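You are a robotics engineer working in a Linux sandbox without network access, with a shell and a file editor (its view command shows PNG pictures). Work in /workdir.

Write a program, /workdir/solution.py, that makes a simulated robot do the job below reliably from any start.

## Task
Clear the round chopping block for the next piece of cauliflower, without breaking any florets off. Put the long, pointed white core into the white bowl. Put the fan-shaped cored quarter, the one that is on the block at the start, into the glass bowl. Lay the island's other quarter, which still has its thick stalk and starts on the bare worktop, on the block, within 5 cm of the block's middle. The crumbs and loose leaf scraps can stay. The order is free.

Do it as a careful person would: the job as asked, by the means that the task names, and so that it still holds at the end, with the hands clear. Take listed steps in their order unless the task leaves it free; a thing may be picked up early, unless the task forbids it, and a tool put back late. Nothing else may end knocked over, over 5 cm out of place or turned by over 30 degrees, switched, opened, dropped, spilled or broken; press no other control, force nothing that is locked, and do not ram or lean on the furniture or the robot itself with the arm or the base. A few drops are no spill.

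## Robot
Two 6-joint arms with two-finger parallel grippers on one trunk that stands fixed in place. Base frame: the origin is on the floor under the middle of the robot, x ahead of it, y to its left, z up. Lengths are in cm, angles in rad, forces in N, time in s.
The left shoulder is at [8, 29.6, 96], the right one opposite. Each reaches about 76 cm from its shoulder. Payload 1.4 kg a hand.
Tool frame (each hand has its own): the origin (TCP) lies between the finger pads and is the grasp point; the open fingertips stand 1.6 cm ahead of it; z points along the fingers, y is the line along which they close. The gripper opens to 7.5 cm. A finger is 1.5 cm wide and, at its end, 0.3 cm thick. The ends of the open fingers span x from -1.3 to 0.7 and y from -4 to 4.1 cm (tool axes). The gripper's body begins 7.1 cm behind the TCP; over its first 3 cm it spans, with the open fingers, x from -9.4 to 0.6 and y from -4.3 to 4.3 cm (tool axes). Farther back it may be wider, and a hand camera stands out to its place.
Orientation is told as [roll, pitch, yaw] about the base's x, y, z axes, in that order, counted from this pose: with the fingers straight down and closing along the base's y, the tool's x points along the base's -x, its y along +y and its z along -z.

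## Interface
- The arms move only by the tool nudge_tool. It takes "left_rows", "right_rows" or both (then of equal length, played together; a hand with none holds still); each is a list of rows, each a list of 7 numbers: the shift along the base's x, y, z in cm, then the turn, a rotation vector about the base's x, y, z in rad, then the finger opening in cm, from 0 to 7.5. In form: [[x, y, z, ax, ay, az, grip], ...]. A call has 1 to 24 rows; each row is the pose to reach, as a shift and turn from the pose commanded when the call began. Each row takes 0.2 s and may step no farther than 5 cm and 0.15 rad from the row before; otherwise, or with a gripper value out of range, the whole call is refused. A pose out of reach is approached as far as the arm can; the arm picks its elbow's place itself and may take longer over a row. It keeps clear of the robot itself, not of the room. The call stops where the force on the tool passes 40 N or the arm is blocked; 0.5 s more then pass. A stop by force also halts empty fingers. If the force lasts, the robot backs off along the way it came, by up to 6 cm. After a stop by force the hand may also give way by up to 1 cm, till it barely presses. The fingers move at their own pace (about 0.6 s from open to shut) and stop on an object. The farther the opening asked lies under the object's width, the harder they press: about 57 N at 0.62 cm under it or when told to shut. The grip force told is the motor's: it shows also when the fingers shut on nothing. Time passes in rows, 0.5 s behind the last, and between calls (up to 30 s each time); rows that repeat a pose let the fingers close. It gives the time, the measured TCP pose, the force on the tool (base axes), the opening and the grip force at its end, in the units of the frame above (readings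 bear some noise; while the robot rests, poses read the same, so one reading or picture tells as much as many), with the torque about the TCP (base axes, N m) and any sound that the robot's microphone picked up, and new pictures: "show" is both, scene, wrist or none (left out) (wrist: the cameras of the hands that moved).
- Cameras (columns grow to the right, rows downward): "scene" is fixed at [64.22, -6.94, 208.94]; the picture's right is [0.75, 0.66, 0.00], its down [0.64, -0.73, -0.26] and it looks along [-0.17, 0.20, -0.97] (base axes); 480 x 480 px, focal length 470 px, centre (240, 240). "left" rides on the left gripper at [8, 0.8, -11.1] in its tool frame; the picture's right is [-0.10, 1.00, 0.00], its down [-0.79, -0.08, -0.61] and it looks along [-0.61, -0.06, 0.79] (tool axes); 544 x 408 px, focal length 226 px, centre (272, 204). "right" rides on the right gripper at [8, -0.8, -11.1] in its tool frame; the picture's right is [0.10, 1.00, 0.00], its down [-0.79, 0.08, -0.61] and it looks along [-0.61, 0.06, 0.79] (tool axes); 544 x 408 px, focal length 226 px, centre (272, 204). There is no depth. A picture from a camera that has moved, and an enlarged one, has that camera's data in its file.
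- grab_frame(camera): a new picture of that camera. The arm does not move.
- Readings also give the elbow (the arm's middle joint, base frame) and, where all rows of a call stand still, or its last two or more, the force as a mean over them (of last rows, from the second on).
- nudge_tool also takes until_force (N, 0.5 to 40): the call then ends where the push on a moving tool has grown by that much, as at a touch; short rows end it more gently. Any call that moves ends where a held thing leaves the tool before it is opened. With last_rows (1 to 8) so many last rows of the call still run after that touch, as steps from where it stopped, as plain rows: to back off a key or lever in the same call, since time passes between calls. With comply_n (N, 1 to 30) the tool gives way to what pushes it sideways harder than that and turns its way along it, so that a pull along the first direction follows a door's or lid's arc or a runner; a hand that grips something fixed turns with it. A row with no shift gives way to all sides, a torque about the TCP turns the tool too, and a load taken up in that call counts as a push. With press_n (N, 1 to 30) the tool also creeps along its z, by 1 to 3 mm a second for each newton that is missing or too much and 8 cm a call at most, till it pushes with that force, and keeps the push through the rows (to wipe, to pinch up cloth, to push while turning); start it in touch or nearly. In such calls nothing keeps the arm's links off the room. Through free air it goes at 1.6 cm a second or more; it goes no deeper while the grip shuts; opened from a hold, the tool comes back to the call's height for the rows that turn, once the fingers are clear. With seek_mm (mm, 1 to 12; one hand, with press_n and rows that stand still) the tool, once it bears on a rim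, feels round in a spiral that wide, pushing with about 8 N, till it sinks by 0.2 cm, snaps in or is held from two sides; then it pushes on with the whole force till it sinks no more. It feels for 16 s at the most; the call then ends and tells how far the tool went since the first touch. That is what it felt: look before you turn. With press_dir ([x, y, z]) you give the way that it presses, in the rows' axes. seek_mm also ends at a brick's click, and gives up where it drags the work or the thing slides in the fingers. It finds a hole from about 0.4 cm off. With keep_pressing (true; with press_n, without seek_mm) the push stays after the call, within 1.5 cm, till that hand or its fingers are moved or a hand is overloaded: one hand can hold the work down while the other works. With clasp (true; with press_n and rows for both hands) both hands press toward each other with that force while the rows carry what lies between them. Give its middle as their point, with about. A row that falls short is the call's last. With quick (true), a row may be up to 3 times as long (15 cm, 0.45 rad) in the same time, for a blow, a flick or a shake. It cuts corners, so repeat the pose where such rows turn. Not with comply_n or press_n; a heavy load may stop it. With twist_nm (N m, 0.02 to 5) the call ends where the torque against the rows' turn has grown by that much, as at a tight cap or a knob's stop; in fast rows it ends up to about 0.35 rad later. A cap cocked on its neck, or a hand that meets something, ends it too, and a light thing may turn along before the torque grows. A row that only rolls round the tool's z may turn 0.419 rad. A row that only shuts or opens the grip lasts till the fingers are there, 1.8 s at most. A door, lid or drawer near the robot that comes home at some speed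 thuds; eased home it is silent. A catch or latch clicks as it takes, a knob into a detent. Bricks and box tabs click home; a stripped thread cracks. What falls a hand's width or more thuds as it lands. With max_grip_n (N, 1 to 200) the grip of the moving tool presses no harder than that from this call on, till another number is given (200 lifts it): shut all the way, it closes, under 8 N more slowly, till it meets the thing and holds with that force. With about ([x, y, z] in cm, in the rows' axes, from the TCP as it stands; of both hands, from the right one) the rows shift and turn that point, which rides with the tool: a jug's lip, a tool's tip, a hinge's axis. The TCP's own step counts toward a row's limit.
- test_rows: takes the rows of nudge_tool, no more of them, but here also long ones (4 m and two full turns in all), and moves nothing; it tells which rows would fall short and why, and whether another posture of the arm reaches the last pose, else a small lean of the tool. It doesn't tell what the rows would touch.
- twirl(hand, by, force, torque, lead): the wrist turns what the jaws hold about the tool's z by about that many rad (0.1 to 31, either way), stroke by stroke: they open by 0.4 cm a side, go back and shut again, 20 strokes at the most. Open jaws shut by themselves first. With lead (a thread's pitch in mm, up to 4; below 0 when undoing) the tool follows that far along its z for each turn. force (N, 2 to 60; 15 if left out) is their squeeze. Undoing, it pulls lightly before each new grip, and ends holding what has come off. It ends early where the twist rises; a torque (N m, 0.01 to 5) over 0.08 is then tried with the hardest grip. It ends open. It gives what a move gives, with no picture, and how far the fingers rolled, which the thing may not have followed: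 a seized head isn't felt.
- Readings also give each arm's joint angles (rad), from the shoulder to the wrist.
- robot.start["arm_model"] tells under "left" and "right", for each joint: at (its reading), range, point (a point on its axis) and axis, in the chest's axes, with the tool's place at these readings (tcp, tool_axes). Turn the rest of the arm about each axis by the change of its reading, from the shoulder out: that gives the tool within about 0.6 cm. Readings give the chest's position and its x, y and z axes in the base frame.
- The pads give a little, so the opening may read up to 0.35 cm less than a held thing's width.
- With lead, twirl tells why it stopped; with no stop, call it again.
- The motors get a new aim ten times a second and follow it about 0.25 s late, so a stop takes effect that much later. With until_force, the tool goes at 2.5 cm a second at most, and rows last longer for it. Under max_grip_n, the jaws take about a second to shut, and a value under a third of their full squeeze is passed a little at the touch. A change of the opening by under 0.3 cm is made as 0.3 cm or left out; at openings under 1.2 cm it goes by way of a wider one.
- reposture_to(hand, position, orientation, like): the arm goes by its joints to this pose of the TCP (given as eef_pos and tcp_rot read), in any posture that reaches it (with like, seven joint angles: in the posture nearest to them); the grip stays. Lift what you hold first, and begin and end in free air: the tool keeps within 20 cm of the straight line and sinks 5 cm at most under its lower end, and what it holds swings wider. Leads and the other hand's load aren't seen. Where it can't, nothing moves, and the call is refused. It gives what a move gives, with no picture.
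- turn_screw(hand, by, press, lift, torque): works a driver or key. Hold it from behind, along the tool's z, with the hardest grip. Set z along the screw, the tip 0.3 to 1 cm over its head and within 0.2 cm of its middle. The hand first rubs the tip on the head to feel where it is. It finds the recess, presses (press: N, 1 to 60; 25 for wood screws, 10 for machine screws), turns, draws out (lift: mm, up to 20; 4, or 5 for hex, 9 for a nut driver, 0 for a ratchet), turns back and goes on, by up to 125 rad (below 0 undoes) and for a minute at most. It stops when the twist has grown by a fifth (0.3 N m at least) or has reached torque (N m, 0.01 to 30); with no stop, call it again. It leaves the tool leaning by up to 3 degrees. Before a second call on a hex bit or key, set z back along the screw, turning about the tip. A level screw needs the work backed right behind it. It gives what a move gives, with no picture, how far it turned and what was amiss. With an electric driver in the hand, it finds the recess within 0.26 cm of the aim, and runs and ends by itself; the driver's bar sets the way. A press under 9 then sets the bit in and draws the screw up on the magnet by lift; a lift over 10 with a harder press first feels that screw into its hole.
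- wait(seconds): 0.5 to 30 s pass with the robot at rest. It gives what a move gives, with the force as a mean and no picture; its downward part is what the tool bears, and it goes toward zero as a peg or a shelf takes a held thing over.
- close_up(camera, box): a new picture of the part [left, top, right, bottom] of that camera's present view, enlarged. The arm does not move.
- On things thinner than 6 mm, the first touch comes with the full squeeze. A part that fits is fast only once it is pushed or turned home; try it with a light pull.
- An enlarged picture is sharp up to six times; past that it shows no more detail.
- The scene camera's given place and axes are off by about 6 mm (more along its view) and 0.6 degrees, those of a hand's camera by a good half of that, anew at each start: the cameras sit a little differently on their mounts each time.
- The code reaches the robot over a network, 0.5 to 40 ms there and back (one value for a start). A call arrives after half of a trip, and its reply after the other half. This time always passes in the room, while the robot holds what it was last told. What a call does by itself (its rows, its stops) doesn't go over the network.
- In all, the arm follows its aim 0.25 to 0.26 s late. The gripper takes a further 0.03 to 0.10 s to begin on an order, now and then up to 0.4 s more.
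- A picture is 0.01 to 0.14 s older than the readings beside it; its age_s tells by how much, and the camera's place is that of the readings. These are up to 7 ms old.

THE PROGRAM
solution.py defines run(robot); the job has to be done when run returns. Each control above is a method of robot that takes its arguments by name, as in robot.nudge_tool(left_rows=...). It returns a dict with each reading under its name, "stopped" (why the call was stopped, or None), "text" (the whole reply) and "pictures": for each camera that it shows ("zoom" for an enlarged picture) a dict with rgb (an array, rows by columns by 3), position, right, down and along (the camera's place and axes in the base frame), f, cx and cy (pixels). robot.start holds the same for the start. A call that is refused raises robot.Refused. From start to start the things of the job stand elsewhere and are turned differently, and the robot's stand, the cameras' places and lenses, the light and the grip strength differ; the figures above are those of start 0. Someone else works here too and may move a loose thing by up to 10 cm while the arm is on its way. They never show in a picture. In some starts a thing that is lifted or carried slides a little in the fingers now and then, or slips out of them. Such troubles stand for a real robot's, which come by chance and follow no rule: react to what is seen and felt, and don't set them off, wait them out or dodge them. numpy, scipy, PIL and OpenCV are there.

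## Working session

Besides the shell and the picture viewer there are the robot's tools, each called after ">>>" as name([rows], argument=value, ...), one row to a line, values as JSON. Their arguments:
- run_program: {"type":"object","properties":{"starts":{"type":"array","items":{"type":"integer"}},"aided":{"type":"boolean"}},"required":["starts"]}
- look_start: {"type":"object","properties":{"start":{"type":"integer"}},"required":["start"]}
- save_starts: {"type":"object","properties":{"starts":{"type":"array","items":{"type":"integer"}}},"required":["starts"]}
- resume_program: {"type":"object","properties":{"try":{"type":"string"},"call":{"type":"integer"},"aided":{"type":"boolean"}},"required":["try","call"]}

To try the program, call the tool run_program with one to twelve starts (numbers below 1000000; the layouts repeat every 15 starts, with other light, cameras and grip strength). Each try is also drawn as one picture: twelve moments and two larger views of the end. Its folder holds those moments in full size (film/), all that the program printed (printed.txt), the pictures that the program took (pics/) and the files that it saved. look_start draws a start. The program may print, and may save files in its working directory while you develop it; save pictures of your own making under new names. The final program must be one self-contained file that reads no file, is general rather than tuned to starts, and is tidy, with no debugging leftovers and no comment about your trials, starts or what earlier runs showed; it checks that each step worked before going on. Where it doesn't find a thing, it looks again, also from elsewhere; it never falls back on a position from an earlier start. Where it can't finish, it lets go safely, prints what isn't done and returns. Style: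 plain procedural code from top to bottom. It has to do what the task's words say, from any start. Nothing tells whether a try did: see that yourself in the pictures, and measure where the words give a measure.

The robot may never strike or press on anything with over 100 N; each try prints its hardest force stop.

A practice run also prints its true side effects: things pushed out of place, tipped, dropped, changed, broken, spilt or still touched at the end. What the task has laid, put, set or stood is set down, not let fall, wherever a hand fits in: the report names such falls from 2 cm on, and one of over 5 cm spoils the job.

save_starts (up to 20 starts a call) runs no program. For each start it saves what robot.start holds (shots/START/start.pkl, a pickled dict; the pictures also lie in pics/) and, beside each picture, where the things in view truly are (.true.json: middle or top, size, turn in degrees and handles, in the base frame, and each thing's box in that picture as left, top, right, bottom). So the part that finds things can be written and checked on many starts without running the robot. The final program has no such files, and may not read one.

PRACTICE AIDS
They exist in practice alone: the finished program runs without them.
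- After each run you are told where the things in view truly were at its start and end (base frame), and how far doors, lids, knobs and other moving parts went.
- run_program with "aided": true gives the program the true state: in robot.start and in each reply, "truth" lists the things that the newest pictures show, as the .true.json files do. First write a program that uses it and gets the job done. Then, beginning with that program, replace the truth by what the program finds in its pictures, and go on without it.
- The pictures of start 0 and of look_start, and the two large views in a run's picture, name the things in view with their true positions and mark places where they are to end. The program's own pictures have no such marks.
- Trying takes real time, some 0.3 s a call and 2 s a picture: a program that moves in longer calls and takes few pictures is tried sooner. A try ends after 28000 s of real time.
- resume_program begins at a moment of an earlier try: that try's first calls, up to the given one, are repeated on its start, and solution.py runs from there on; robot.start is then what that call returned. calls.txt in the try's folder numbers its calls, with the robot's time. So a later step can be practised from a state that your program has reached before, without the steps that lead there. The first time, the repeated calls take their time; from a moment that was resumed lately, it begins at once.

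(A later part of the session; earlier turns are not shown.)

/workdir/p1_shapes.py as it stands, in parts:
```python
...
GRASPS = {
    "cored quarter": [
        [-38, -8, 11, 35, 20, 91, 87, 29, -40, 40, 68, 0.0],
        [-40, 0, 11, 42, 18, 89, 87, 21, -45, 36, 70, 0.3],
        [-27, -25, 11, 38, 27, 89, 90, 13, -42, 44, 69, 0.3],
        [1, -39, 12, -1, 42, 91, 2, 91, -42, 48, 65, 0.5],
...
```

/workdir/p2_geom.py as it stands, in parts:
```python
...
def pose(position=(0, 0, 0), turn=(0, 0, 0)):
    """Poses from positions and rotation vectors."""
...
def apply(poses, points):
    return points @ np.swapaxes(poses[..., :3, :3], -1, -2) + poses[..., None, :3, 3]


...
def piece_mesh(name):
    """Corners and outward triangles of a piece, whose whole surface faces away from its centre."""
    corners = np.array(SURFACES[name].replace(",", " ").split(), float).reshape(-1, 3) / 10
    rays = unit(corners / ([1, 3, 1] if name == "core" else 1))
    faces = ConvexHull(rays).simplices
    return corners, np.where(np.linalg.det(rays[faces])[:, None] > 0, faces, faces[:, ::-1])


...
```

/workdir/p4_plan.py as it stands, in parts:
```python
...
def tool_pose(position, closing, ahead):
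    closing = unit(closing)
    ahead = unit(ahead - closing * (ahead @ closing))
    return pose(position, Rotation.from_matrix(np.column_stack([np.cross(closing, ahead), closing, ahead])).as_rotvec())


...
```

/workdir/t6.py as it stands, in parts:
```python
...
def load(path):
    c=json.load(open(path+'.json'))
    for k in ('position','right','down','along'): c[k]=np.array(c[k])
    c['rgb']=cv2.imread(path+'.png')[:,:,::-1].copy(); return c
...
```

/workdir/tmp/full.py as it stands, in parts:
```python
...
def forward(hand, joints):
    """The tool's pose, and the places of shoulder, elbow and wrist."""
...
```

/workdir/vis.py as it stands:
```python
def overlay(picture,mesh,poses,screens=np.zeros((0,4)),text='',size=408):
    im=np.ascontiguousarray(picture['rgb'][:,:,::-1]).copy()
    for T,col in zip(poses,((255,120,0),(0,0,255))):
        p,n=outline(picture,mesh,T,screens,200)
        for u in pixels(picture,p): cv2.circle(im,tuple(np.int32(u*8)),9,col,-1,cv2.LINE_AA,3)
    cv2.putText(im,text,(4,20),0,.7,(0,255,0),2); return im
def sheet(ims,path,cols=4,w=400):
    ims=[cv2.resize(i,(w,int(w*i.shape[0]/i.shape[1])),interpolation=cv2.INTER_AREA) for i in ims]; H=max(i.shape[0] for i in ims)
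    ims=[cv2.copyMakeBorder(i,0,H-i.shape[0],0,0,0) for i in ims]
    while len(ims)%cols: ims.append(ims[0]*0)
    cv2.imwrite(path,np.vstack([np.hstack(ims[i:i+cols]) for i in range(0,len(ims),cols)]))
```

View /workdir/runs/020_start44/fits1.png

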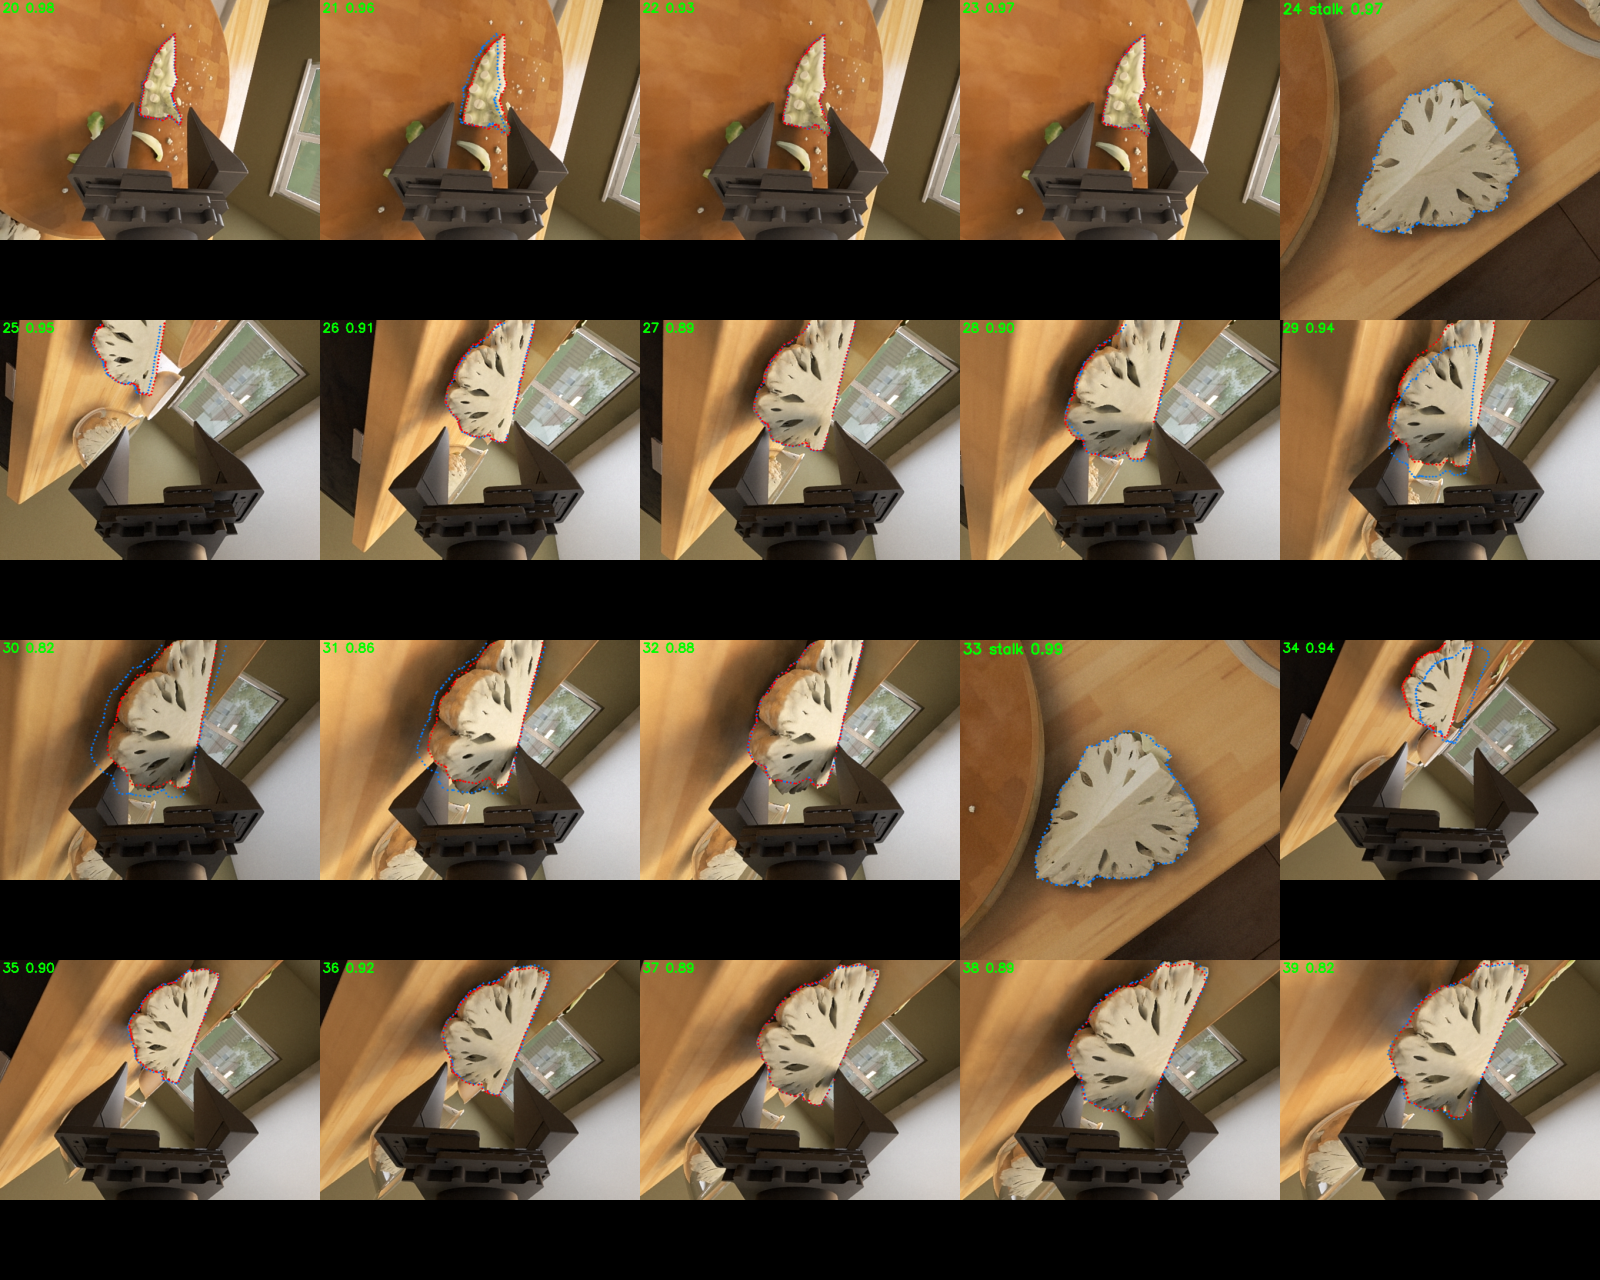

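View /workdir/runs/020_start20/fits0.png

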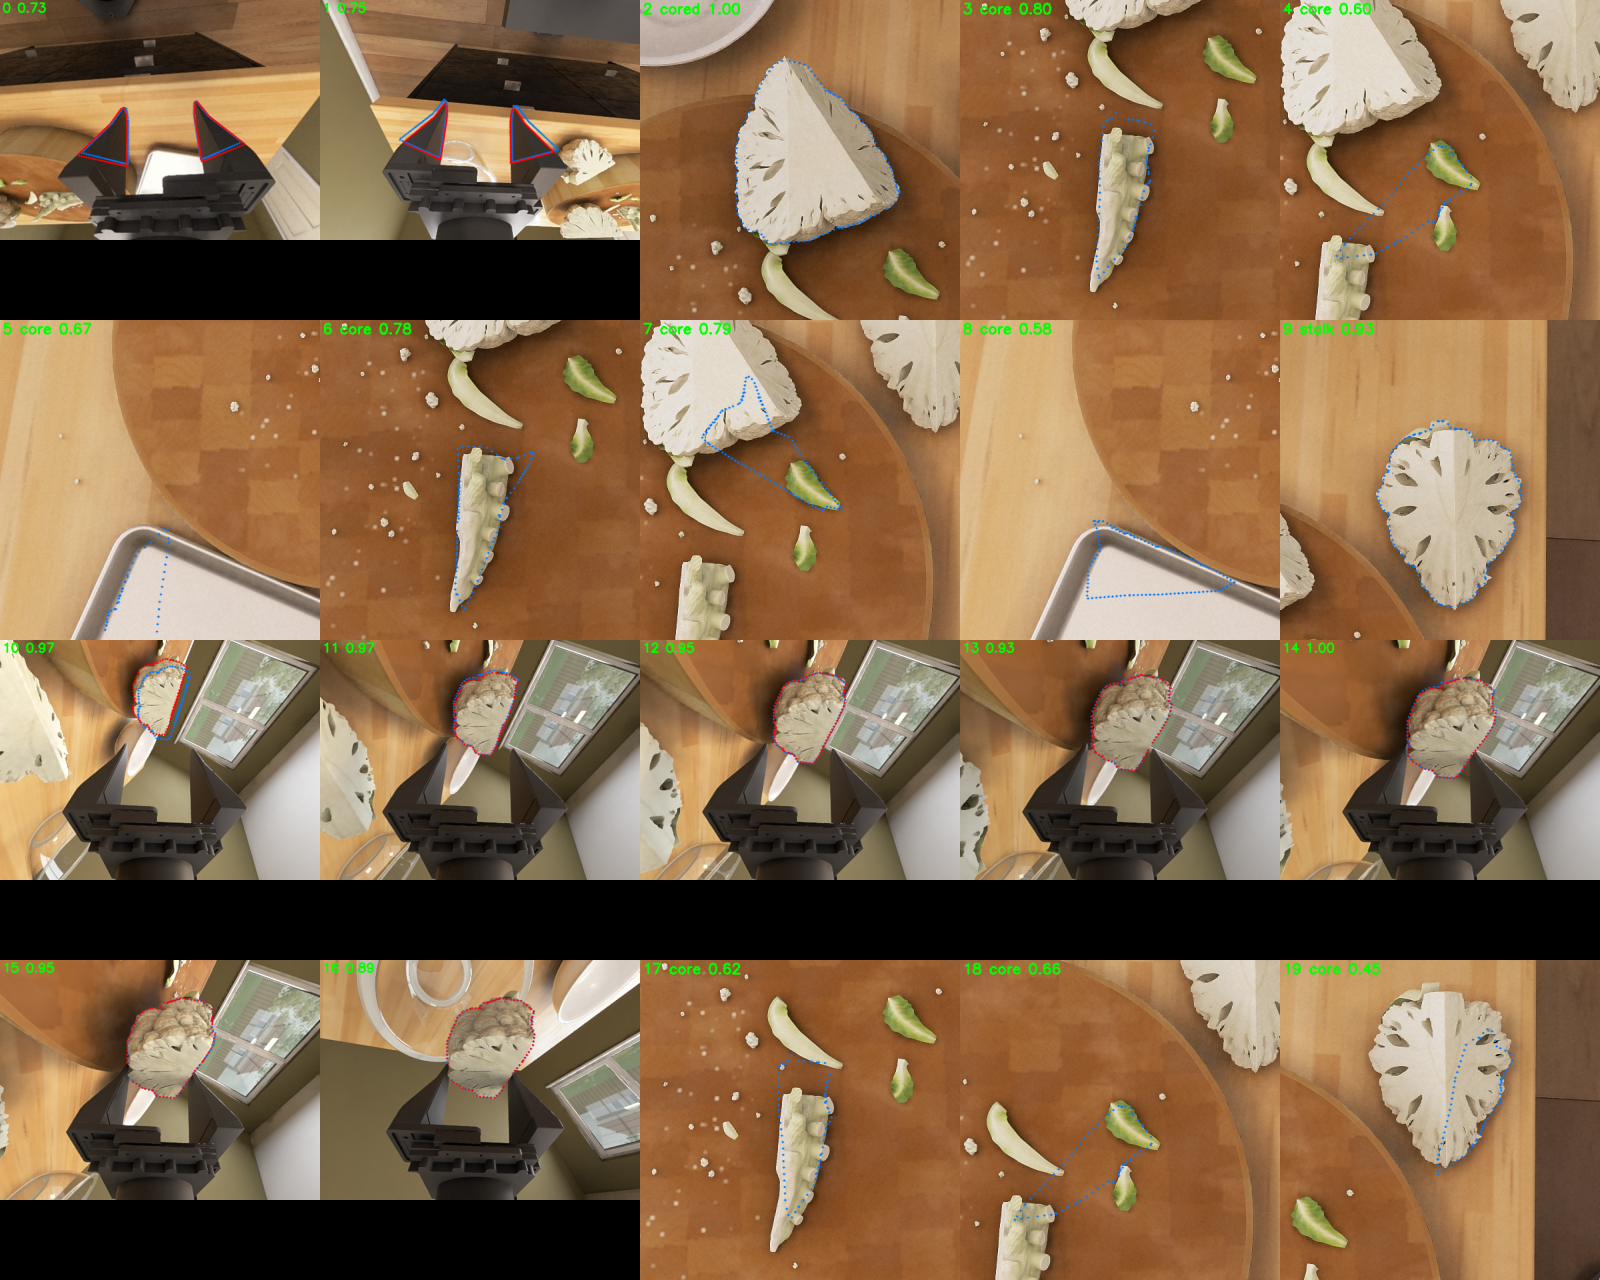

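```bash
cd /workdir && tail -22 p1_shapes.py | cut -c1-170; cat grasps.txt | head -20; cat > t24.py <<'E'
import sys
exec(open('p0_head.py').read()+open('p1_shapes.py').read()+open('p2_geom.py').read()+open('p3_vision.py').read()+open('p4_plan.py').read())
np.set_printoptions(suppress=True,linewidth=200,precision=2)
rng=np.random.default_rng(0)
for name in ('stalk quarter','cored quarter'):
    V,F=piece_mesh(name)
    w=rng.dirichlet([1,1,1],(len(F),300)); P=np.einsum('fnk,fkd->fnd',w,V[F]).reshape(-1,3)
    for row in np.array(GRASPS[name])[:4]:
      for ang in (0,-15):
        T=tool_pose(row[:3]/10,row[3:6],row[6:9])@pose(turn=(0,np.radians(ang),0))
        L=apply(np.linalg.inv(T),P)
        out=[]
        for d in (4,3.5,3,2.5,2,1.5,1,.5,0):
            x,y,z=L[:,0],L[:,1],L[:,2]+d
            m=(z<1.6)&(x<0.7)&(x>-0.4-(1.6-z)*1.04)
            out.append((3.75-y[m].max(),3.75+y[m].min()) if m.any() else (9,9))
        print(name,row[:3],ang,'up+' if T[2,1]>0 else 'up-',np.array(out).T.round(2).tolist())
E
python t24.py
```

```text
# Pinches that hold a quarter, in its frame: grasp point (mm), closing line, direction of the fingers,
# how far the hand may turn either way about the closing line (degrees), width (mm) and cost.
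GRASPS = {
    "cored quarter": [
        [-38, -8, 11, 35, 20, 91, 87, 29, -40, 40, 68, 0.0],
        [-40, 0, 11, 42, 18, 89, 87, 21, -45, 36, 70, 0.3],
        [-27, -25, 11, 38, 27, 89, 90, 13, -42, 44, 69, 0.3],
        [1, -39, 12, -1, 42, 91, 2, 91, -42, 48, 65, 0.5],
        [-13, -37, 14, 19, 47, 86, 69, 56, -46, 36, 66, 0.8],
        [-43, 15, 13, 42, -8, 90, 83, -37, -42, 36, 68, 0.8],
        [-46, 4, 17, -54, -3, -84, 83, -15, -53, 44, 66, 0.8],
        [-42, 15, 15, -51, 13, -85, 69, -52, -50, 44, 68, 1.0],
        [-5, -46, 17, -9, -47, -88, -1, 88, -47, 28, 61, 1.2],
        [-40, -15, 15, -46, -16, -88, 71, 53, -46, 48, 68, 1.2]],
    "stalk quarter": [
        [0, -25, 18, 28, 61, 74, 87, 17, -46, 24, 71, 0.0],
        [2, -28, 19, 35, 62, 70, 80, 15, -54, 28, 70, 0.6],
        [2, -32, 23, -28, -61, -74, -1, 78, -63, 24, 71, 2.0]],
}
# The section of the core's thick end, without the stubs.
CORE_SECTION = np.array([[1.6, 0, -1.45], [-1.9, 0, -1.45], [-1.5, 0, 0.2], [-0.5, 0, 1.1], [0.8, 0, 1.5]])

# Pinches that hold a quarter, in its frame: grasp point (mm), closing line, direction of the fingers,
# how far the hand may turn either way about the closing line (degrees), width (mm) and cost.
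GRASPS = {
    "cored quarter": [
        [-38, -8, 11, 35, 20, 91, 87, 29, -40, 40, 68, 0.0],
        [-40, 0, 11, 42, 18, 89, 87, 21, -45, 36, 70, 0.3],
        [-27, -25, 11, 38, 27, 89, 90, 13, -42, 44, 69, 0.3],
        [1, -39, 12, -1, 42, 91, 2, 91, -42, 48, 65, 0.5],
        [-13, -37, 14, 19, 47, 86, 69, 56, -46, 36, 66, 0.8],
        [-43, 15, 13, 42, -8, 90, 83, -37, -42, 36, 68, 0.8],
        [-46, 4, 17, -54, -3, -84, 83, -15, -53, 44, 66, 0.8],
        [-42, 15, 15, -51, 13, -85, 69, -52, -50, 44, 68, 1.0],
        [-5, -46, 17, -9, -47, -88, -1, 88, -47, 28, 61, 1.2],
        [-40, -15, 15, -46, -16, -88, 71, 53, -46, 48, 68, 1.2]],
    "stalk quarter": [
        [0, -25, 18, 28, 61, 74, 87, 17, -46, 24, 71, 0.0],
        [2, -28, 19, 35, 62, 70, 80, 15, -54, 28, 70, 0.6],
        [2, -32, 23, -28, -61, -74, -1, 78, -63, 24, 71, 2.0]],
}
# The section of the core's thick end, without the stubs.
stalk quarter [  0. -25.  18.] 0 up+ [[2.5, 1.52, 0.52, 0.0, 0.0, 0.0, 0.0, 0.0, 0.0], [0.56, 0.46, 0.34, 0.28, 0.23, 0.19, 0.17, 0.17, 0.17]]
stalk quarter [  0. -25.  18.] -15 up+ [[2.61, 1.54, 0.58, -0.03, -0.03, -0.03, -0.03, -0.03, -0.03], [0.4, 0.23, 0.1, 0.1, 0.1, 0.1, 0.1, 0.1, 0.1]]
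stalk quarter [  2. -28.  19.] 0 up+ [[1.94, 0.69, 0.14, 0.14, 0.14, 0.14, 0.14, 0.14, 0.14], [0.48, 0.41, 0.35, 0.28, 0.27, 0.25, 0.25, 0.25, 0.25]]
stalk quarter [  2. -28.  19.] -15 up+ [[2.22, 0.97, 0.08, 0.08, 0.08, 0.08, 0.08, 0.08, 0.08], [0.42, 0.36, 0.3, 0.27, 0.26, 0.25, 0.25, 0.25, 0.25]]
stalk quarter [  2. -32.  23.] 0 up- [[4.2, 4.06, 3.14, 2.48, 1.42, 0.7, 0.4, 0.21, 0.17], [1.01, 0.89, 0.74, 0.6, 0.47, 0.33, 0.25, 0.14, 0.07]]
stalk quarter [  2. -32.  23.] -15 up- [[4.2, 4.06, 2.86, 2.4, 1.74, 0.82, 0.42, 0.21, 0.17], [1.36, 1.12, 0.96, 0.79, 0.63, 0.47, 0.3, 0.17, 0.08]]
cored quarter [-38.  -8.  11.] 0 up+ [[9.0, 9.0, 9.0, 9.0, 3.54, 0.52, 0.39, 0.3, 0.23], [9.0, 9.0, 9.0, 9.0, 0.84, 0.49, 0.4, 0.32, 0.23]]
cored quarter [-38.  -8.  11.] -15 up+ [[9.0, 9.0, 9.0, 9.0, 1.22, 0.44, 0.39, 0.3, 0.21], [9.0, 9.0, 9.0, 9.0, 0.66, 0.46, 0.38, 0.33, 0.3]]
cored quarter [-40.   0.  11.] 0 up+ [[9.0, 9.0, 9.0, 9.0, 0.61, 0.49, 0.38, 0.27, 0.15], [9.0, 9.0, 9.0, 9.0, 0.8, 0.49, 0.38, 0.29, 0.2]]
cored quarter [-40.   0.  11.] -15 up+ [[9.0, 9.0, 9.0, 1.2, 0.56, 0.45, 0.34, 0.24, 0.13], [9.0, 9.0, 9.0, 1.2, 0.78, 0.54, 0.38, 0.28, 0.2]]
cored quarter [-27. -25.  11.] 0 up+ [[9.0, 9.0, 9.0, 9.0, 1.06, 0.42, 0.33, 0.22, 0.1], [9.0, 9.0, 9.0, 9.0, 1.03, 0.35, 0.34, 0.33, 0.26]]
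cored quarter [-27. -25.  11.] -15 up+ [[9.0, 9.0, 9.0, 9.0, 0.59, 0.39, 0.33, 0.23, 0.1], [9.0, 9.0, 9.0, 9.0, 0.73, 0.35, 0.34, 0.33, 0.25]]
cored quarter [  1. -39.  12.] 0 up+ [[4.61, 2.84, 1.53, 1.23, 1.05, 0.8, 0.63, 0.46, 0.28], [2.28, 1.99, 1.72, 1.57, 1.29, 1.0, 0.76, 0.51, 0.37]]
cored quarter [  1. -39.  12.] -15 up+ [[9.0, 4.73, 2.61, 1.23, 0.99, 0.73, 0.59, 0.47, 0.35], [9.0, 2.68, 2.03, 1.46, 1.16, 0.91, 0.71, 0.51, 0.37]]
```

```bash
cd /workdir && for d in runs/01[2-9]* runs/02*; do [ -f $d/log.txt ] && sed -E 's/ +/ /g; s/\[ /[/g' $d/log.txt | awk -v D=$d '/^plan/{on=($0 ~ /^plan stalk/); if(on){p=$4 " " $6 $7 $8; s=""}} on&&/^ look/{match($0,/miss \[[^]]*\]/); m=substr($0,RSTART+6,RLENGTH-7); split(m,a," "); s=s " " a[2] "@" a[3]} on&&/grip 0|^pick.*False/{print D, p, s, $0; on=0}'; done | cut -c6-200
```

```text
012_start13 left g[0-2518]  -0.02@-5.95 -0.27@-3.37 -0.06@-3.45 -0.1@-1.65 0.06@-0.2  grip 0 c125 w6.89 F29.5
013_start0 left g[0-2518]  -0.37@-5.9 -0.03@-3.31 0.08@-1.51 -0.1@0.09  grip 0 c133 w7.08 F25.9 dz 0.0
017_start2 left g[-24-2332]  -0.16@-5.99 0.@-3.44 -0.02@-1.68 -0.06@0.06  grip 0 c204 w7.04 F24.0 dz 0.0
017_start5 right g[0-2518]  -0.05@-6.12 0.02@-3.43 0.@-1.76 -0.06@0.06  grip 0 c128 w7.09 F25.0 dz 0.0
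017_start6 left g[-24-2332]  -0.09@-5.96 -0.07@-3.3 0.09@-1.6 0.1@0.09  grip 0 c128 w0.0 F28.8 dz 0.0
017_start6 left g[-24-2332]  -0.19@-5.91 0.07@-3.29 -0.11@-1.49 -0.06@0.17  grip 0 c153 w2.92 F24.2 dz 0.0
017_start6 left g[-17-3128]  0.24@-6.05 0.35@-3.4 0.14@-3.5 -0.11@-2.32 0.12@-1.78 0.01@0.05  grip 0 c186 w2.66 F24.6 dz 0.0
017_start6 left g[-24-2332]  -0.11@-5.92 -0.16@-3.39 0.14@-1.65 -0.05@0.06  grip 0 c213 w3.17 F24.2 dz 0.0
017_start6 left g[-17-3128]  0.12@-6.03 -0.1@-3.44 0.09@-1.81 -0.01@-0.  grip 0 c235 w2.48 F25.2 dz 0.0
017_start6 left g[-24-2332]  -0.17@-5.94 -0.02@-3.26 -0.06@-1.61 0.01@-0.06  grip 0 c262 w0.0 F7.5 dz 0.0
017_start6 left g[-17-3128]  0.04@-5.98 0.33@-3.4 0.04@-3.48 -0.33@-1.97 -0.23@-1.9 0.47@-1.25 0.03@0.13  grip 0 c295 w2.59 F25.4 dz 0.0
017_start6 left g[-24-2332]  -0.27@-5.84 -0.21@-3.39 -0.06@-3.46 0.11@-1.73 -0.03@0.03  grip 0 c323 w2.88 F24.3 dz 0.0
017_start6 left g[-17-3128]  -0.03@-6.01 0.14@-3.33 -0.02@-1.76 0.09@0.07  grip 0 c347 w2.45 F25.9 dz 0.0
017_start6 left g[-24-2332]  -0.04@-5.99 0.07@-3.39 0.06@-1.68 -0.09@-0.04  grip 0 c373 w2.84 F25.5 dz 0.0
017_start6 left g[-17-3128]  0.12@-5.9 0.36@-3.41 -0.26@-3.52 0.09@-3.52 0.19@-1.6 -0.06@0.06  grip 0 c407 w2.45 F25.2 dz 0.0
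017_start6 left g[-24-2332]  -0.06@-5.86 -0.01@-3.32 0.02@-1.71 0.04@0.22  grip 0 c433 w3.02 F26.1 dz 0.0
019_start18 left g[2-2819]  -0.1@-6.2 0.11@-3.44 -0.04@-1.62 0.02@-0.21  grip 0 c110 w6.91 F26.6 dz 0.0
019_start21 left g[0-2518]  0.15@-5.93 -0.07@-3.58 0.24@-2.34 -0.17@-1.63 -0.04@0.03  grip 0 c157 w6.73 F26.1 dz 0.0
019_start29 left g[0-2518]  0.1@-6.28 0.34@-3.8 -0.3@-3.23 0.06@-3.37 -0.27@-2.6 -0.17@-2.33 0.4@-1.37 0.23@0.93 0.1@0.19 0.01@-0.07  grip 0 c194 w7.16 F23.3 dz 0.0
019_start34 left g[0-2518]  0.07@-6.08 0.06@-3.46 0.15@-1.62 0.03@-0.05  grip 0 c129 w7.0 F25.2 dz 0.0
020_start20 right g[0-2518]  -0.07@-6.02 -0.12@-3.47 -0.07@-1.77 -0.12@-0.15  grip 0 c120 w7.06 F24.7 dz 0.0
020_start30 left g[0-2518]  0.06@-6.14 -0.11@-3.54 0.09@-1.64 0.12@0.01  grip 0 c121 w7.06 F24.8 dz 0.0
020_start36 left g[0-2518]  -0.04@-5.91 0.1@-3.47 0.23@-1.56 -0.14@-1.67 0.11@-0.13  grip 0 c136 w6.9 F27.0 dz 0.0
020_start44 left g[0-2518]  -0.57@-5.52 0.03@-3.58 0.35@-2.09 -0.12@-1.23 0.@-1.16 0.05@-1.58 0.1@-1.58 pick c136 False
020_start44 right g[0-2518]  -0.17@-6.13 0.02@-3.5 -0.04@-1.79 0.17@0.  grip 0 c162 w7.07 F28.7 dz 0.0
```

```bash
cd /workdir && cat t23.py; sed -n '85,110p' runs/020_start44/calls.txt | cut -c1-120; ls runs/020_start44/pics | tr '\n' ' ' | cut -c1-1500; sed -E 's/ +/ /g; s/ dq \[[^]]*\]//' runs/020_start44/log.txt | awk '/^plan core/{on=1} /^plan stalk/{on=0} on' | cut -c1-170
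```

```text
from t6 import *
import sys
ims=[]
for a in sys.argv[1:]:
    d,cs=a.split(':'); L=[l for l in open(f'runs/{d}/log.txt') if l.startswith((' look',' fingers'))]; V=pickle.load(open(f'runs/{d}/views.pkl','rb'))
    for c in cs.split(','):
        v=V[[i for i,l in enumerate(L) if f' c{c} ' in l][0]]; p=v['picture']; mesh=[m for m in map(piece_mesh,GOALS) if len(m[0])==v['n']][0]; k=1.5 if v['n']<150 else 1; x0,y0=(150,30) if k>1 else (85,0)
        A=np.array([[k,0,-k*x0],[0,k,-k*y0]]); im=cv2.warpAffine(p['rgb'][...,::-1],A,(375,400),flags=cv2.INTER_CUBIC); im=(255*(im/255.)**.7).astype(np.uint8)
        for q in pixels(p,outline(p,mesh,v['placed'],v['screens'],count=70)[0]): cv2.circle(im,tuple(np.int32((q*k+A[:,2])*8)),8,(0,0,255),-1,cv2.LINE_AA,3)
        cv2.putText(im,f'{d} {c}',(2,14),0,.5,(0,255,0),1); ims.append(im)
sheet(ims,'tmp/a.png',4,375)
85 101.6 s nudge_tool
86 102.8 s nudge_tool
87 103.9 s nudge_tool
88 107.0 s nudge_tool
89 108.7 s nudge_tool
90 110.3 s nudge_tool
91 111.8 s nudge_tool
92 113.8 s nudge_tool
93 114.6 s nudge_tool
94 119.3 s nudge_tool
95 121.0 s nudge_tool
96 122.3 s nudge_tool
97 122.4 s grab_frame
98 124.5 s nudge_tool
99 125.2 s nudge_tool
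100 126.3 s nudge_tool
101 127.5 s nudge_tool
102 128.6 s nudge_tool
103 129.8 s nudge_tool
104 130.9 s nudge_tool
105 130.9 s grab_frame
106 132.3 s nudge_tool
107 134.0 s nudge_tool
108 135.1 s nudge_tool
109 136.6 s nudge_tool
110 141.4 s nudge_tool
000_left.json 000_left.png 000_right.json 000_right.png 000_scene.json 000_scene.png 004_scene.json 004_scene.png 005_zoom.json 005_zoom.png 006_zoom.json 006_zoom.png 007_zoom.json 007_zoom.png 008_zoom.json 008_zoom.png 012_right.json 012_right.png 016_right.json 016_right.png 020_right.json 020_right.png 025_right.json 025_right.png 029_right.json 029_right.png 034_right.json 034_right.png 039_right.json 039_right.png 041_scene.json 041_scene.png 055_right.json 055_right.png 064_scene.json 064_scene.png 065_zoom.json 065_zoom.png 066_zoom.json 066_zoom.png 070_right.json 070_right.png 074_right.json 074_right.png 079_right.json 079_right.png 083_right.json 083_right.png 088_right.json 088_right.png 092_right.json 092_right.png 095_right.json 095_right.png 096_right.json 096_right.png 097_right.json 097_right.png 115_scene.json 115_scene.png 124_right.json 124_right.png 133_scene.json 133_scene.png 134_zoom.json 134_zoom.png 138_left.json 138_left.png 142_left.json 142_left.png 144_left.json 144_left.png 149_left.json 149_left.png 151_left.json 151_left.png 156_left.json 156_left.png 158_left.json 158_left.png 159_left.json 159_left.png 171_scene.json 171_scene.png 172_zoom.json 172_zoom.png 174_right.json 174_right.png 178_right.json 178_right.png 182_right.json 182_right.png 184_right.json 184_right.png 186_right.json 186_right.png 191_right.json 191_right.png 195_right.json 195_right.png 196_scene.json 196_scene.png 204_right.json 204_right.png 213_scene.json 213_scene.p
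plan cored quarter right 3.1/2.5 g[-27 -25 11] z[ 0.83 0.33 -0.45] y[0.38 0.27 0.89] rel z 98.0 tilt 35
 look#6 c10 0.93/1 step [-2.2 -1.2 0.1] 4d miss [ -0.36 1.48 -11.91] [-4. -2. -2.] w7.51 lag [-0.1 0.3 -0.5] T[55.4, -3.2, 105.4] y90 t0
plan cored quarter right 1.8/2.6 g[-27 -25 11] z[ 0.76 0.46 -0.46] y[0.38 0.26 0.89] rel z 98.0 tilt 37
 look#7 c13 1.00/1 step [0.3 0.1 0.4] 1d miss [ 0.3 -0.22 -6.2 ] [1. 0. 1.] w7.51 lag [ 0.3 -0.2 0.8] T[55.4, -3.2, 105.4] y90 t0
 look#8 c17 0.97/1 step [ 0.1 -0.2 0. ] 1d miss [-0.09 0.05 -3.57] [ 0. -0. 0.] w7.51 lag [ 0.1 -0.1 0.4] T[55.4, -3.2, 105.4] y90 t0
 look#9 c21 0.97/1 step [0.1 0. 0.1] 0d miss [ 0.21 -0.03 -1.75] [ 0. 0. -0.] w7.51 lag [ 0.2 -0.1 0.6] T[55.4, -3.2, 105.4] y90 t0
 look#10 c25 0.97/1 step [0.2 0.1 0. ] 0d miss [0.1 0.12 0.05] [-0. -0. 0.] w7.51 lag [-0. -0.1 0. ] T[55.4, -3.2, 105.4] y90 t0
 grip 0 c26 w6.97 F24.2 dz 0.0
pick c28 True
 look#11 c29 0.98/1 step [0. 0. 0.1] 1d miss [0.13 0.05 0.01] [-1. 1. 0.] w6.97 lag [0.7 0.2 4.7] T[55.3, -3.4, 105.8] y90 t4
 look#12 c33 0.96/1 step [0. 0. 0.1] 0d miss [ 0.2 0.03 -0.05] [-1. 1. 0.] w6.97 lag [ 0.4 -0.7 -3.2] T[47.0, -32.0, 110.4] y47 t37
 vessels c34 scene block [60.1 9.7] 2.3 glass [ 45.4 -33.5] 1.9 white [ 70. -22.1] 2.0
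 lowered c45 off [ 0.4 -0.1 -0.9] com [ 46.4 -33.6 97.3] F [-5.3, -0.1, -0.8]
 est [ 47.5 -31.6 99.5] T[47.4, -32.3, 99.7] y47 t33
placed c46 [ 46.4 -33.6 97.3]
 grip 7.5 c47 w7.51 F0.1 dz -0.0
 vessels c53 scene block [60.1 9.4] 2.3 glass [ 46. -33.2] 2.8 white [ 70. -22.1] 2.0
 match#13 core 1 0.93 [ 56.6 12.5 100.7] tilt 1 T[56.2, 14.8, 102.0] y90 t0
 match#14 stalk quarter 1 0.97 [ 40.5 -11.4 94.8] tilt 0 T[40.0, -11.1, 98.4] y-90 t0
survey c55 ['core', 'stalk quarter'] {'cored quarter'}
plan core right 7.8/2.2 g[-11 -24 10] z[ 0.46 0.49 -0.74] y[0.82 0.09 0.56] rel z 99.4 tilt 90
 look#15 c58 1.00/1 step [-0.1 0.5 -0.7] 1d miss [ 0.27 0.41 -10.23] [-1. -0. -0.] w7.51 lag [ 0.1 0.1 -0.1] T[56.2, 14.8, 102.0] y90 t0
plan core right 6.6/2.1 g[-11 -24 10] z[ 0.46 0.49 -0.74] y[0.82 0.09 0.56] rel z 99.0 tilt 71
 look#16 c62 1.00/1 step [ 0.2 -0. -0. ] 0d miss [ 0.37 0.39 -6.56] [-0. 0. 0.] w6.02 lag [-0.1 -0. 0. ] T[56.2, 14.8, 102.0] y90 t0
 look#17 c66 0.98/1 step [ 0.2 -0. 0. ] 0d miss [ 0.03 -0.01 -3.6 ] [ 0. -0. 0.] w6.02 lag [0. 0. 0.7] T[56.2, 14.8, 102.0] y90 t0
 look#18 c70 0.98/1 step [ 0. -0.1 -0. ] 0d miss [ 0.32 0.39 -4.14] [-0. -0. 0.] w6.02 lag [-0. -0.1 0.4] T[56.2, 14.8, 102.0] y90 t0
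 look#19 c74 0.95/1 step [ 0.2 -0.1 0.1] 0d miss [ 0.03 0.09 -1.92] [ 0. -0. -0.] w6.02 lag [-0.2 0.2 -0. ] T[56.2, 14.8, 102.0] y90 t0
 look#20 c78 0.98/1 step [ 0.1 -0. 0. ] 0d miss [ 0.48 0.56 -2.62] [-1. 0. 0.] w6.02 lag [-0.1 0. 0.4] T[56.2, 14.8, 102.0] y90 t0
 look#21 c80 0.96/1 step [ 0.6 0.1 -0.4] 2d miss [ 0.17 -0. -0.67] [ 2. 1. -0.] w5.98 lag [-1.2 -0.6 -5.8] T[56.1, 14.7, 102.0] y87 t0
 look#22 c81 0.93/1 step [-0. 0. -0.] 1d miss [ 0.14 0.03 -0.62] [ 2. 1. -1.] w5.98 lag [-1.2 -0.6 -5.8] T[56.1, 14.7, 102.0] y87 t0
 look#23 c82 0.97/1 step [-0. 0.1 -0. ] 1d miss [ 0.17 0.08 -0.58] [ 2. 1. -1.] w5.98 lag [-1.2 -0.6 -5.8] T[56.1, 14.7, 102.0] y87 t0
 touched c87 lag 2.5 over plan [ 0.13 0.47 -0.74] F [0.7, -0.1, 14.2]
 grip 0 c88 w3.03 F25.2 dz 0.0
pick c91 True
 vessels c97 scene block [60.1 9.7] 2.3 glass [ 46. -33.2] 1.9 white [ 70. -22.1] 1.5
 lowered c104 off [-0.1 -0. -2.1] com [ 69.7 -22.4 96.8] F [6.4, 0.9, 3.0]
 est [ 68.5 -20.3 95.7] T[68.3, -21.1, 97.6] y74 t84
placed c105 [ 69.7 -22.4 96.8]
 grip 6.0 c106 w5.98 F0.1 dz 0.1
 vessels c113 scene block [60.1 9.7] 2.3 glass [ 46. -33.2] 2.8 white [ 70. -22.1] 2.0
 match#24 stalk quarter 1 0.97 [ 40.5 -11.4 94.8] tilt 0 T[40.0, -11.1, 98.4] y-90 t0
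survey c114 ['stalk quarter'] {'cored quarter', 'core'}
```

```bash
cd /workdir && diff <(sed -n '/^def reach_in/,/^def is_holding/p' runs/020_start44/solution.py) <(sed -n '/^def reach_in/,/^def is_holding/p' p5_job.py); for s in 20 30 36; do echo $s; sed -E 's/ +/ /g; s/ dq \[[^]]*\]//; s/step \[[^]]*\] //' runs/020_start$s/log.txt | awk '/^plan core /{on=1} /^pick/{on=0} on' | cut -c1-130; done; sed -n '60,84p' runs/020_start44/calls.txt | tr '\n' ';'
```

```text
20
plan core right 4.1/2.1 g[ 7 -20 -1] z[ 0.38 0.46 -0.8 ] y[0.88 0.06 0.46] rel z 99.3 tilt 106
 look#24 c56 0.71/3 4d miss [ 0.17 0.91 -11.07] [-1. -2. -4.] w7.49 lag [-0. 0.3 -0. ] T[56.2, 4.8, 102.0] y90 t0
plan core right 2.9/2.1 g[ 7 -19 -1] z[ 0.4 0.45 -0.8 ] y[0.89 0.03 0.46] rel z 99.2 tilt 107
 look#25 c60 0.76/3 1d miss [ 0.44 0.37 -6.68] [-0. -1. -0.] w6.04 lag [ 0.2 -0.2 -0.1] T[56.2, 4.8, 102.0] y90 t0
 look#26 c64 0.82/3 0d miss [ 0.25 0.42 -4.02] [ 0. -0. 1.] w6.04 lag [ 0. -0.1 0.2] T[56.2, 4.8, 102.0] y90 t0
 look#27 c68 0.80/3 0d miss [ 0.34 0.36 -2.24] [0. 0. 0.] w6.04 lag [ 0.1 -0.1 0. ] T[56.2, 4.8, 102.0] y90 t0
 look#28 c72 0.81/3 1d miss [ 0.03 0.26 -0.5 ] [-0. -1. 1.] w6.04 lag [ 0. -0.2 0.4] T[56.2, 4.8, 102.0] y90 t0
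 touched c76 lag 2.9 over plan [0.32 0.15 0.46] F [-2.1, -2.0, 2.6]
 grip 0 c77 w3.4 F24.7 dz 0.0
30
plan core left 4.9/3.8 g[-10 -17 10] z[ 0.41 0.44 -0.8 ] y[0.89 0.01 0.46] rel z 99.9 tilt 97
 look#14 c54 0.96/1 1d miss [ -0.17 -0.62 -10.05] [-0. -1. -0.] w7.5 lag [0.3 0.1 0.2] T[61.2, 49.8, 102.0] y90 t0
plan core left 4.4/2.3 g[-12 -13 10] z[ 0.56 0.01 -0.83] y[0.83 0.02 0.56] rel z 99.5 tilt 67
 look#15 c57 0.97/1 1d miss [ -0.29 0.05 -11.05] [-1. -0. 1.] w7.5 lag [-0.3 0.1 0.6] T[61.2, 49.8, 102.0] y90 t0
plan core left 3.1/2.2 g[-12 -11 10] z[ 0.56 -0.14 -0.82] y[0.83 0.02 0.56] rel z 99.3 tilt 63
 look#16 c60 0.98/1 0d miss [-0.21 0.34 -6.84] [ 0. -0. -0.] w6.11 lag [ 0.3 0. -0.9] T[61.2, 49.8, 102.0] y90 t0
 look#17 c64 0.97/1 0d miss [ 0.08 0.3 -4.04] [ 0. 0. -0.] w6.11 lag [ 0.1 -0.1 -0.6] T[61.2, 49.8, 102.0] y90 t0
 look#18 c68 0.97/1 0d miss [-0.14 0.52 -4.09] [ 0. 0. -0.] w6.11 lag [ 0.1 -0.2 -0.1] T[61.2, 49.8, 102.0] y90 t0
 look#19 c71 0.98/1 0d miss [-0.09 0.44 -2.56] [-1. 0. 0.] w6.11 lag [ 0.3 -0.3 -1. ] T[61.2, 49.8, 102.0] y90 t0
 look#20 c75 0.95/1 0d miss [ 0.04 0.45 -0.43] [-0. 0. 0.] w6.11 lag [ 0.2 -0.1 -0.5] T[61.2, 49.8, 102.0] y90 t0
 touched c79 lag 2.5 over plan [0.67 0.28 0.06] F [3.4, 1.6, 6.9]
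 grip 0 c80 w3.72 F23.2 dz 0.0
36
plan core left 9.2/8.3 g[-10 -11 9] z[ 0.45 -0.15 -0.88] y[ 0.89 -0.01 0.46] rel z 101.3 tilt 81
 look#16 c66 1.00/1 1d miss [ -0.22 0. -10.58] [-2. -1. 1.] w7.5 lag [ 0.3 -0.4 -0.2] T[61.2, 29.8, 102.0] y90 t0
plan core left 11.1/11.7 g[-10 -11 9] z[ 0.46 -0.15 -0.88] y[ 0.89 -0.01 0.46] rel z 102.4 tilt 84
 look#17 c70 0.98/1 0d miss [-0.02 0.56 -7.07] [-0. -0. 0.] w6.0 lag [-0.4 0.3 0.5] T[61.2, 29.8, 102.0] y90 t0
 look#18 c74 0.98/1 0d miss [ 0.11 0.43 -4.22] [-0. -0. -0.] w6.0 lag [-0.5 0.2 1. ] T[61.2, 29.8, 102.0] y90 t0
 look#19 c78 0.95/1 0d miss [-0.11 0.7 -3.03] [-1. -0. -0.] w6.0 lag [-0.1 0.3 -0.1] T[61.2, 29.8, 102.0] y90 t0
 look#20 c80 0.93/1 0d miss [-0.07 0.47 -2.65] [-0. -0. 0.] w6.0 lag [-0.1 0.2 -0.2] T[61.2, 29.8, 102.0] y90 t0
 look#21 c82 0.95/1 0d miss [-0.15 0.56 -0.9 ] [ 0. -0. -0.] w6.0 lag [-0.2 0.3 -0.3] T[61.2, 29.8, 102.0] y90 t0
 touched c86 lag 2.6 over plan [0.18 0.15 0.69] F [6.4, -0.6, 11.4]
 grip 0 c87 w3.27 F23.2 dz 0.0
60 81.6 s nudge_tool;61 82.3 s nudge_tool;62 82.4 s grab_frame;63 84.1 s nudge_tool;64 84.9 s nudge_tool;65 85.6 s nudge_tool;66 85.7 s grab_frame;67 86.7 s nudge_tool;68 87.7 s nudge_tool;69 88.5 s nudge_tool;70 88.5 s grab_frame;71 89.7 s nudge_tool;72 90.5 s nudge_tool;73 91.2 s nudge_tool;74 91.2 s grab_frame;75 92.3 s nudge_tool;76 93.6 s nudge_tool;77 94.4 s nudge_tool;78 94.4 s grab_frame;79 97.7 s nudge_tool;80 97.7 s grab_frame;81 97.8 s grab_frame;82 97.9 s grab_frame;83 99.4 s nudge_tool;84 100.5 s nudge_tool;
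```

```bash
cd /workdir && cat t6.py | head -20; cat > t25.py <<'E'
from t6 import *
np.set_printoptions(suppress=True,linewidth=200,precision=3)
d='020_start44'
L=[l for l in open(f'runs/{d}/log.txt') if l.startswith((' look',' fingers'))]; V=pickle.load(open(f'runs/{d}/views.pkl','rb'))
for l,v in zip(L,V):
    if any(f' c{c} ' in l for c in (58,62,66,70,74,78,80,81,82)):
        q=v['q']['right']; print(l.split()[1],q,forward('right',q)[0][:3,3], np.degrees(v['state'][6:12]).round(1), v['state'][18:21])
E
python t25.py
```

```text
from solution import *
import solution,pickle,time,json,glob
exec(open('vis.py').read())
M=pickle.load(open('tmp/mesh.pkl','rb')); N={'C':'cored quarter','K':'core','Q':'stalk quarter'}
def load(path):
    c=json.load(open(path+'.json'))
    for k in ('position','right','down','along'): c[k]=np.array(c[k])
    c['rgb']=cv2.imread(path+'.png')[:,:,::-1].copy(); return c
class Fake:
    def __init__(s,n): s.start=pickle.load(open(f'shots/{n}/start.pkl','rb')); s.z=[load(f[:-4]) for f in sorted(glob.glob(f'runs/005_start{n}/pics/*zoom.png'))]; s.n=0
    def grab_frame(s,camera): return s.start
    def close_up(s,camera,box):
        s.n+=1; c=s.start['pictures']['scene']; k=480/(box[2]-box[0]); z=dict(c,f=c['f']*k,cx=(c['cx']-box[0])*k,cy=(c['cy']-box[1])*k)
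        z['rgb']=cv2.resize(c['rgb'][box[1]:box[3],box[0]:box[2]],None,fx=k,fy=k,interpolation=cv2.INTER_CUBIC)
        for y in s.z:
            if np.hypot((z['cx']-240)/z['f']-(y['cx']-240)/y['f'],(z['cy']-240)/z['f']-(y['cy']-240)/y['f'])<.04: z=y
        return {'pictures':{'zoom':z}}
if __name__=='__main__':
  old=solution.match_piece; L=[]
  def mp(*a):
c58 [0.541 0.594 0.908 0.953 0.182 1.953] [ 50.97   5.21 108.78] [-0.2 -0.3  0.3 -2.8 -0.2 -1.1] [-0.643 -0.092  0.076]
c62 [0.554 0.732 0.772 0.969 0.182 1.957] [ 52.71   7.16 106.23] [-0.2 -0.2  0.3 -2.7 -0.2 -1.2] [-0.715 -0.166  0.068]
c66 [0.56  0.822 0.71  0.951 0.179 1.961] [ 53.99   8.33 103.75] [-0.1 -0.1  0.2 -2.6 -0.2 -1.3] [-0.787 -0.238  0.064]
c70 [0.561 0.837 0.656 0.983 0.18  1.961] [ 54.03   8.42 104.51] [-0.2 -0.1  0.1 -2.5 -0.3 -1.4] [-0.817 -0.257  0.058]
c74 [0.564 0.925 0.567 0.99  0.184 1.96 ] [ 55.04   9.32 102.64] [-0.2  0.1 -0.1 -2.3 -0.2 -1.6] [-0.906 -0.325  0.051]
c78 [0.566 0.931 0.525 1.009 0.183 1.965] [ 55.06   9.45 103.62] [-0.2  0.1 -0.2 -2.1 -0.1 -1.6] [-0.917 -0.328  0.048]
c80 [0.568 1.1   0.24  1.141 0.188 1.986] [ 55.741  10.134 102.338] [-0.1  0.5 -0.2 -1.7 -0.1 -2.3] [-0.965 -0.359  0.043]
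c81 [0.568 1.1   0.24  1.141 0.188 1.986] [ 55.741  10.134 102.338] [-0.1  0.5 -0.2 -1.8 -0.1 -2.5] [-0.969 -0.359  0.042]
c82 [0.568 1.1   0.24  1.141 0.188 1.986] [ 55.741  10.134 102.338] [-0.1  0.6 -0.2 -1.9 -0.1 -2.5] [-0.975 -0.362  0.041]
```

```bash
cd /workdir && ls runs/020_start30/pics | grep -E "left.png" | tr '\n' ' '; ls runs/020_start20/pics | grep -E "right.png" | tr '\n' ' '; ls runs/020_start36/pics | grep -E "left.png" | tr '\n' ' '; grep -E "lowered" runs/020_start{30,20,36}/log.txt | cut -c1-60; cat mont.py | head
```

```text
000_left.png 010_left.png 015_left.png 019_left.png 023_left.png 027_left.png 033_left.png 039_left.png 050_left.png 066_left.png 069_left.png 073_left.png 077_left.png 082_left.png 085_left.png 090_left.png 114_left.png 127_left.png 131_left.png 135_left.png 138_left.png 143_left.png 148_left.png 152_left.png 164_left.png 000_right.png 012_right.png 017_right.png 020_right.png 022_right.png 025_right.png 030_right.png 037_right.png 052_right.png 068_right.png 072_right.png 077_right.png 081_right.png 086_right.png 114_right.png 128_right.png 131_right.png 136_right.png 138_right.png 140_right.png 145_right.png 149_right.png 159_right.png 000_left.png 079_left.png 084_left.png 088_left.png 093_left.png 095_left.png 097_left.png 125_left.png 139_left.png 144_left.png 147_left.png 151_left.png 154_left.png 158_left.png 163_left.png 167_left.png 180_left.png runs/020_start30/log.txt: lowered c41 off [ 0.1 -0.  -0.7] c
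runs/020_start30/log.txt: lowered c94 off [-0.1 -0.  -1.8] c
runs/020_start30/log.txt: lowered c138 off [0.7 0.2 0.1] com
runs/020_start20/log.txt: lowered c42 off [ 0.3 -0.5 -0.9] c
runs/020_start20/log.txt: lowered c94 off [ 0.6 -0.2 -0.2] c
runs/020_start20/log.txt: lowered c135 off [0.6 0.3 0.7] com
runs/020_start36/log.txt: lowered c51 off [ 0.6 -0.1 -1.1] c
runs/020_start36/log.txt: lowered c105 off [ 0.3 -0.2 -0.2] 
runs/020_start36/log.txt: lowered c154 off [ 0.2 -0.1 -0.1] 
import sys,cv2,glob,numpy as np,os
# usage: mont.py out cols cell rot180 files...
out,cols,cell,rot=sys.argv[1],int(sys.argv[2]),int(sys.argv[3]),int(sys.argv[4]); fs=sys.argv[5:]
ims=[]
for f in fs:
    im=cv2.imread(f)
    if rot and 'scene' not in f: im=im[::-1,::-1].copy()
    s=cell/max(im.shape[:2]); im=cv2.resize(im,None,fx=s,fy=s,interpolation=cv2.INTER_AREA if s<1 else cv2.INTER_CUBIC)
    cv2.putText(im,os.path.basename(f)[:-4],(5,16),0,0.5,(0,255,0),1); ims.append(im)
H=max(i.shape[0] for i in ims);W=max(i.shape[1] for i in ims)
```

```bash
cd /workdir && python mont.py tmp/a.png 4 400 1 runs/020_start44/pics/124_right.png runs/020_start30/pics/114_left.png runs/020_start20/pics/114_right.png runs/020_start36/pics/125_left.png && echo ok
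```

```text
ok
```

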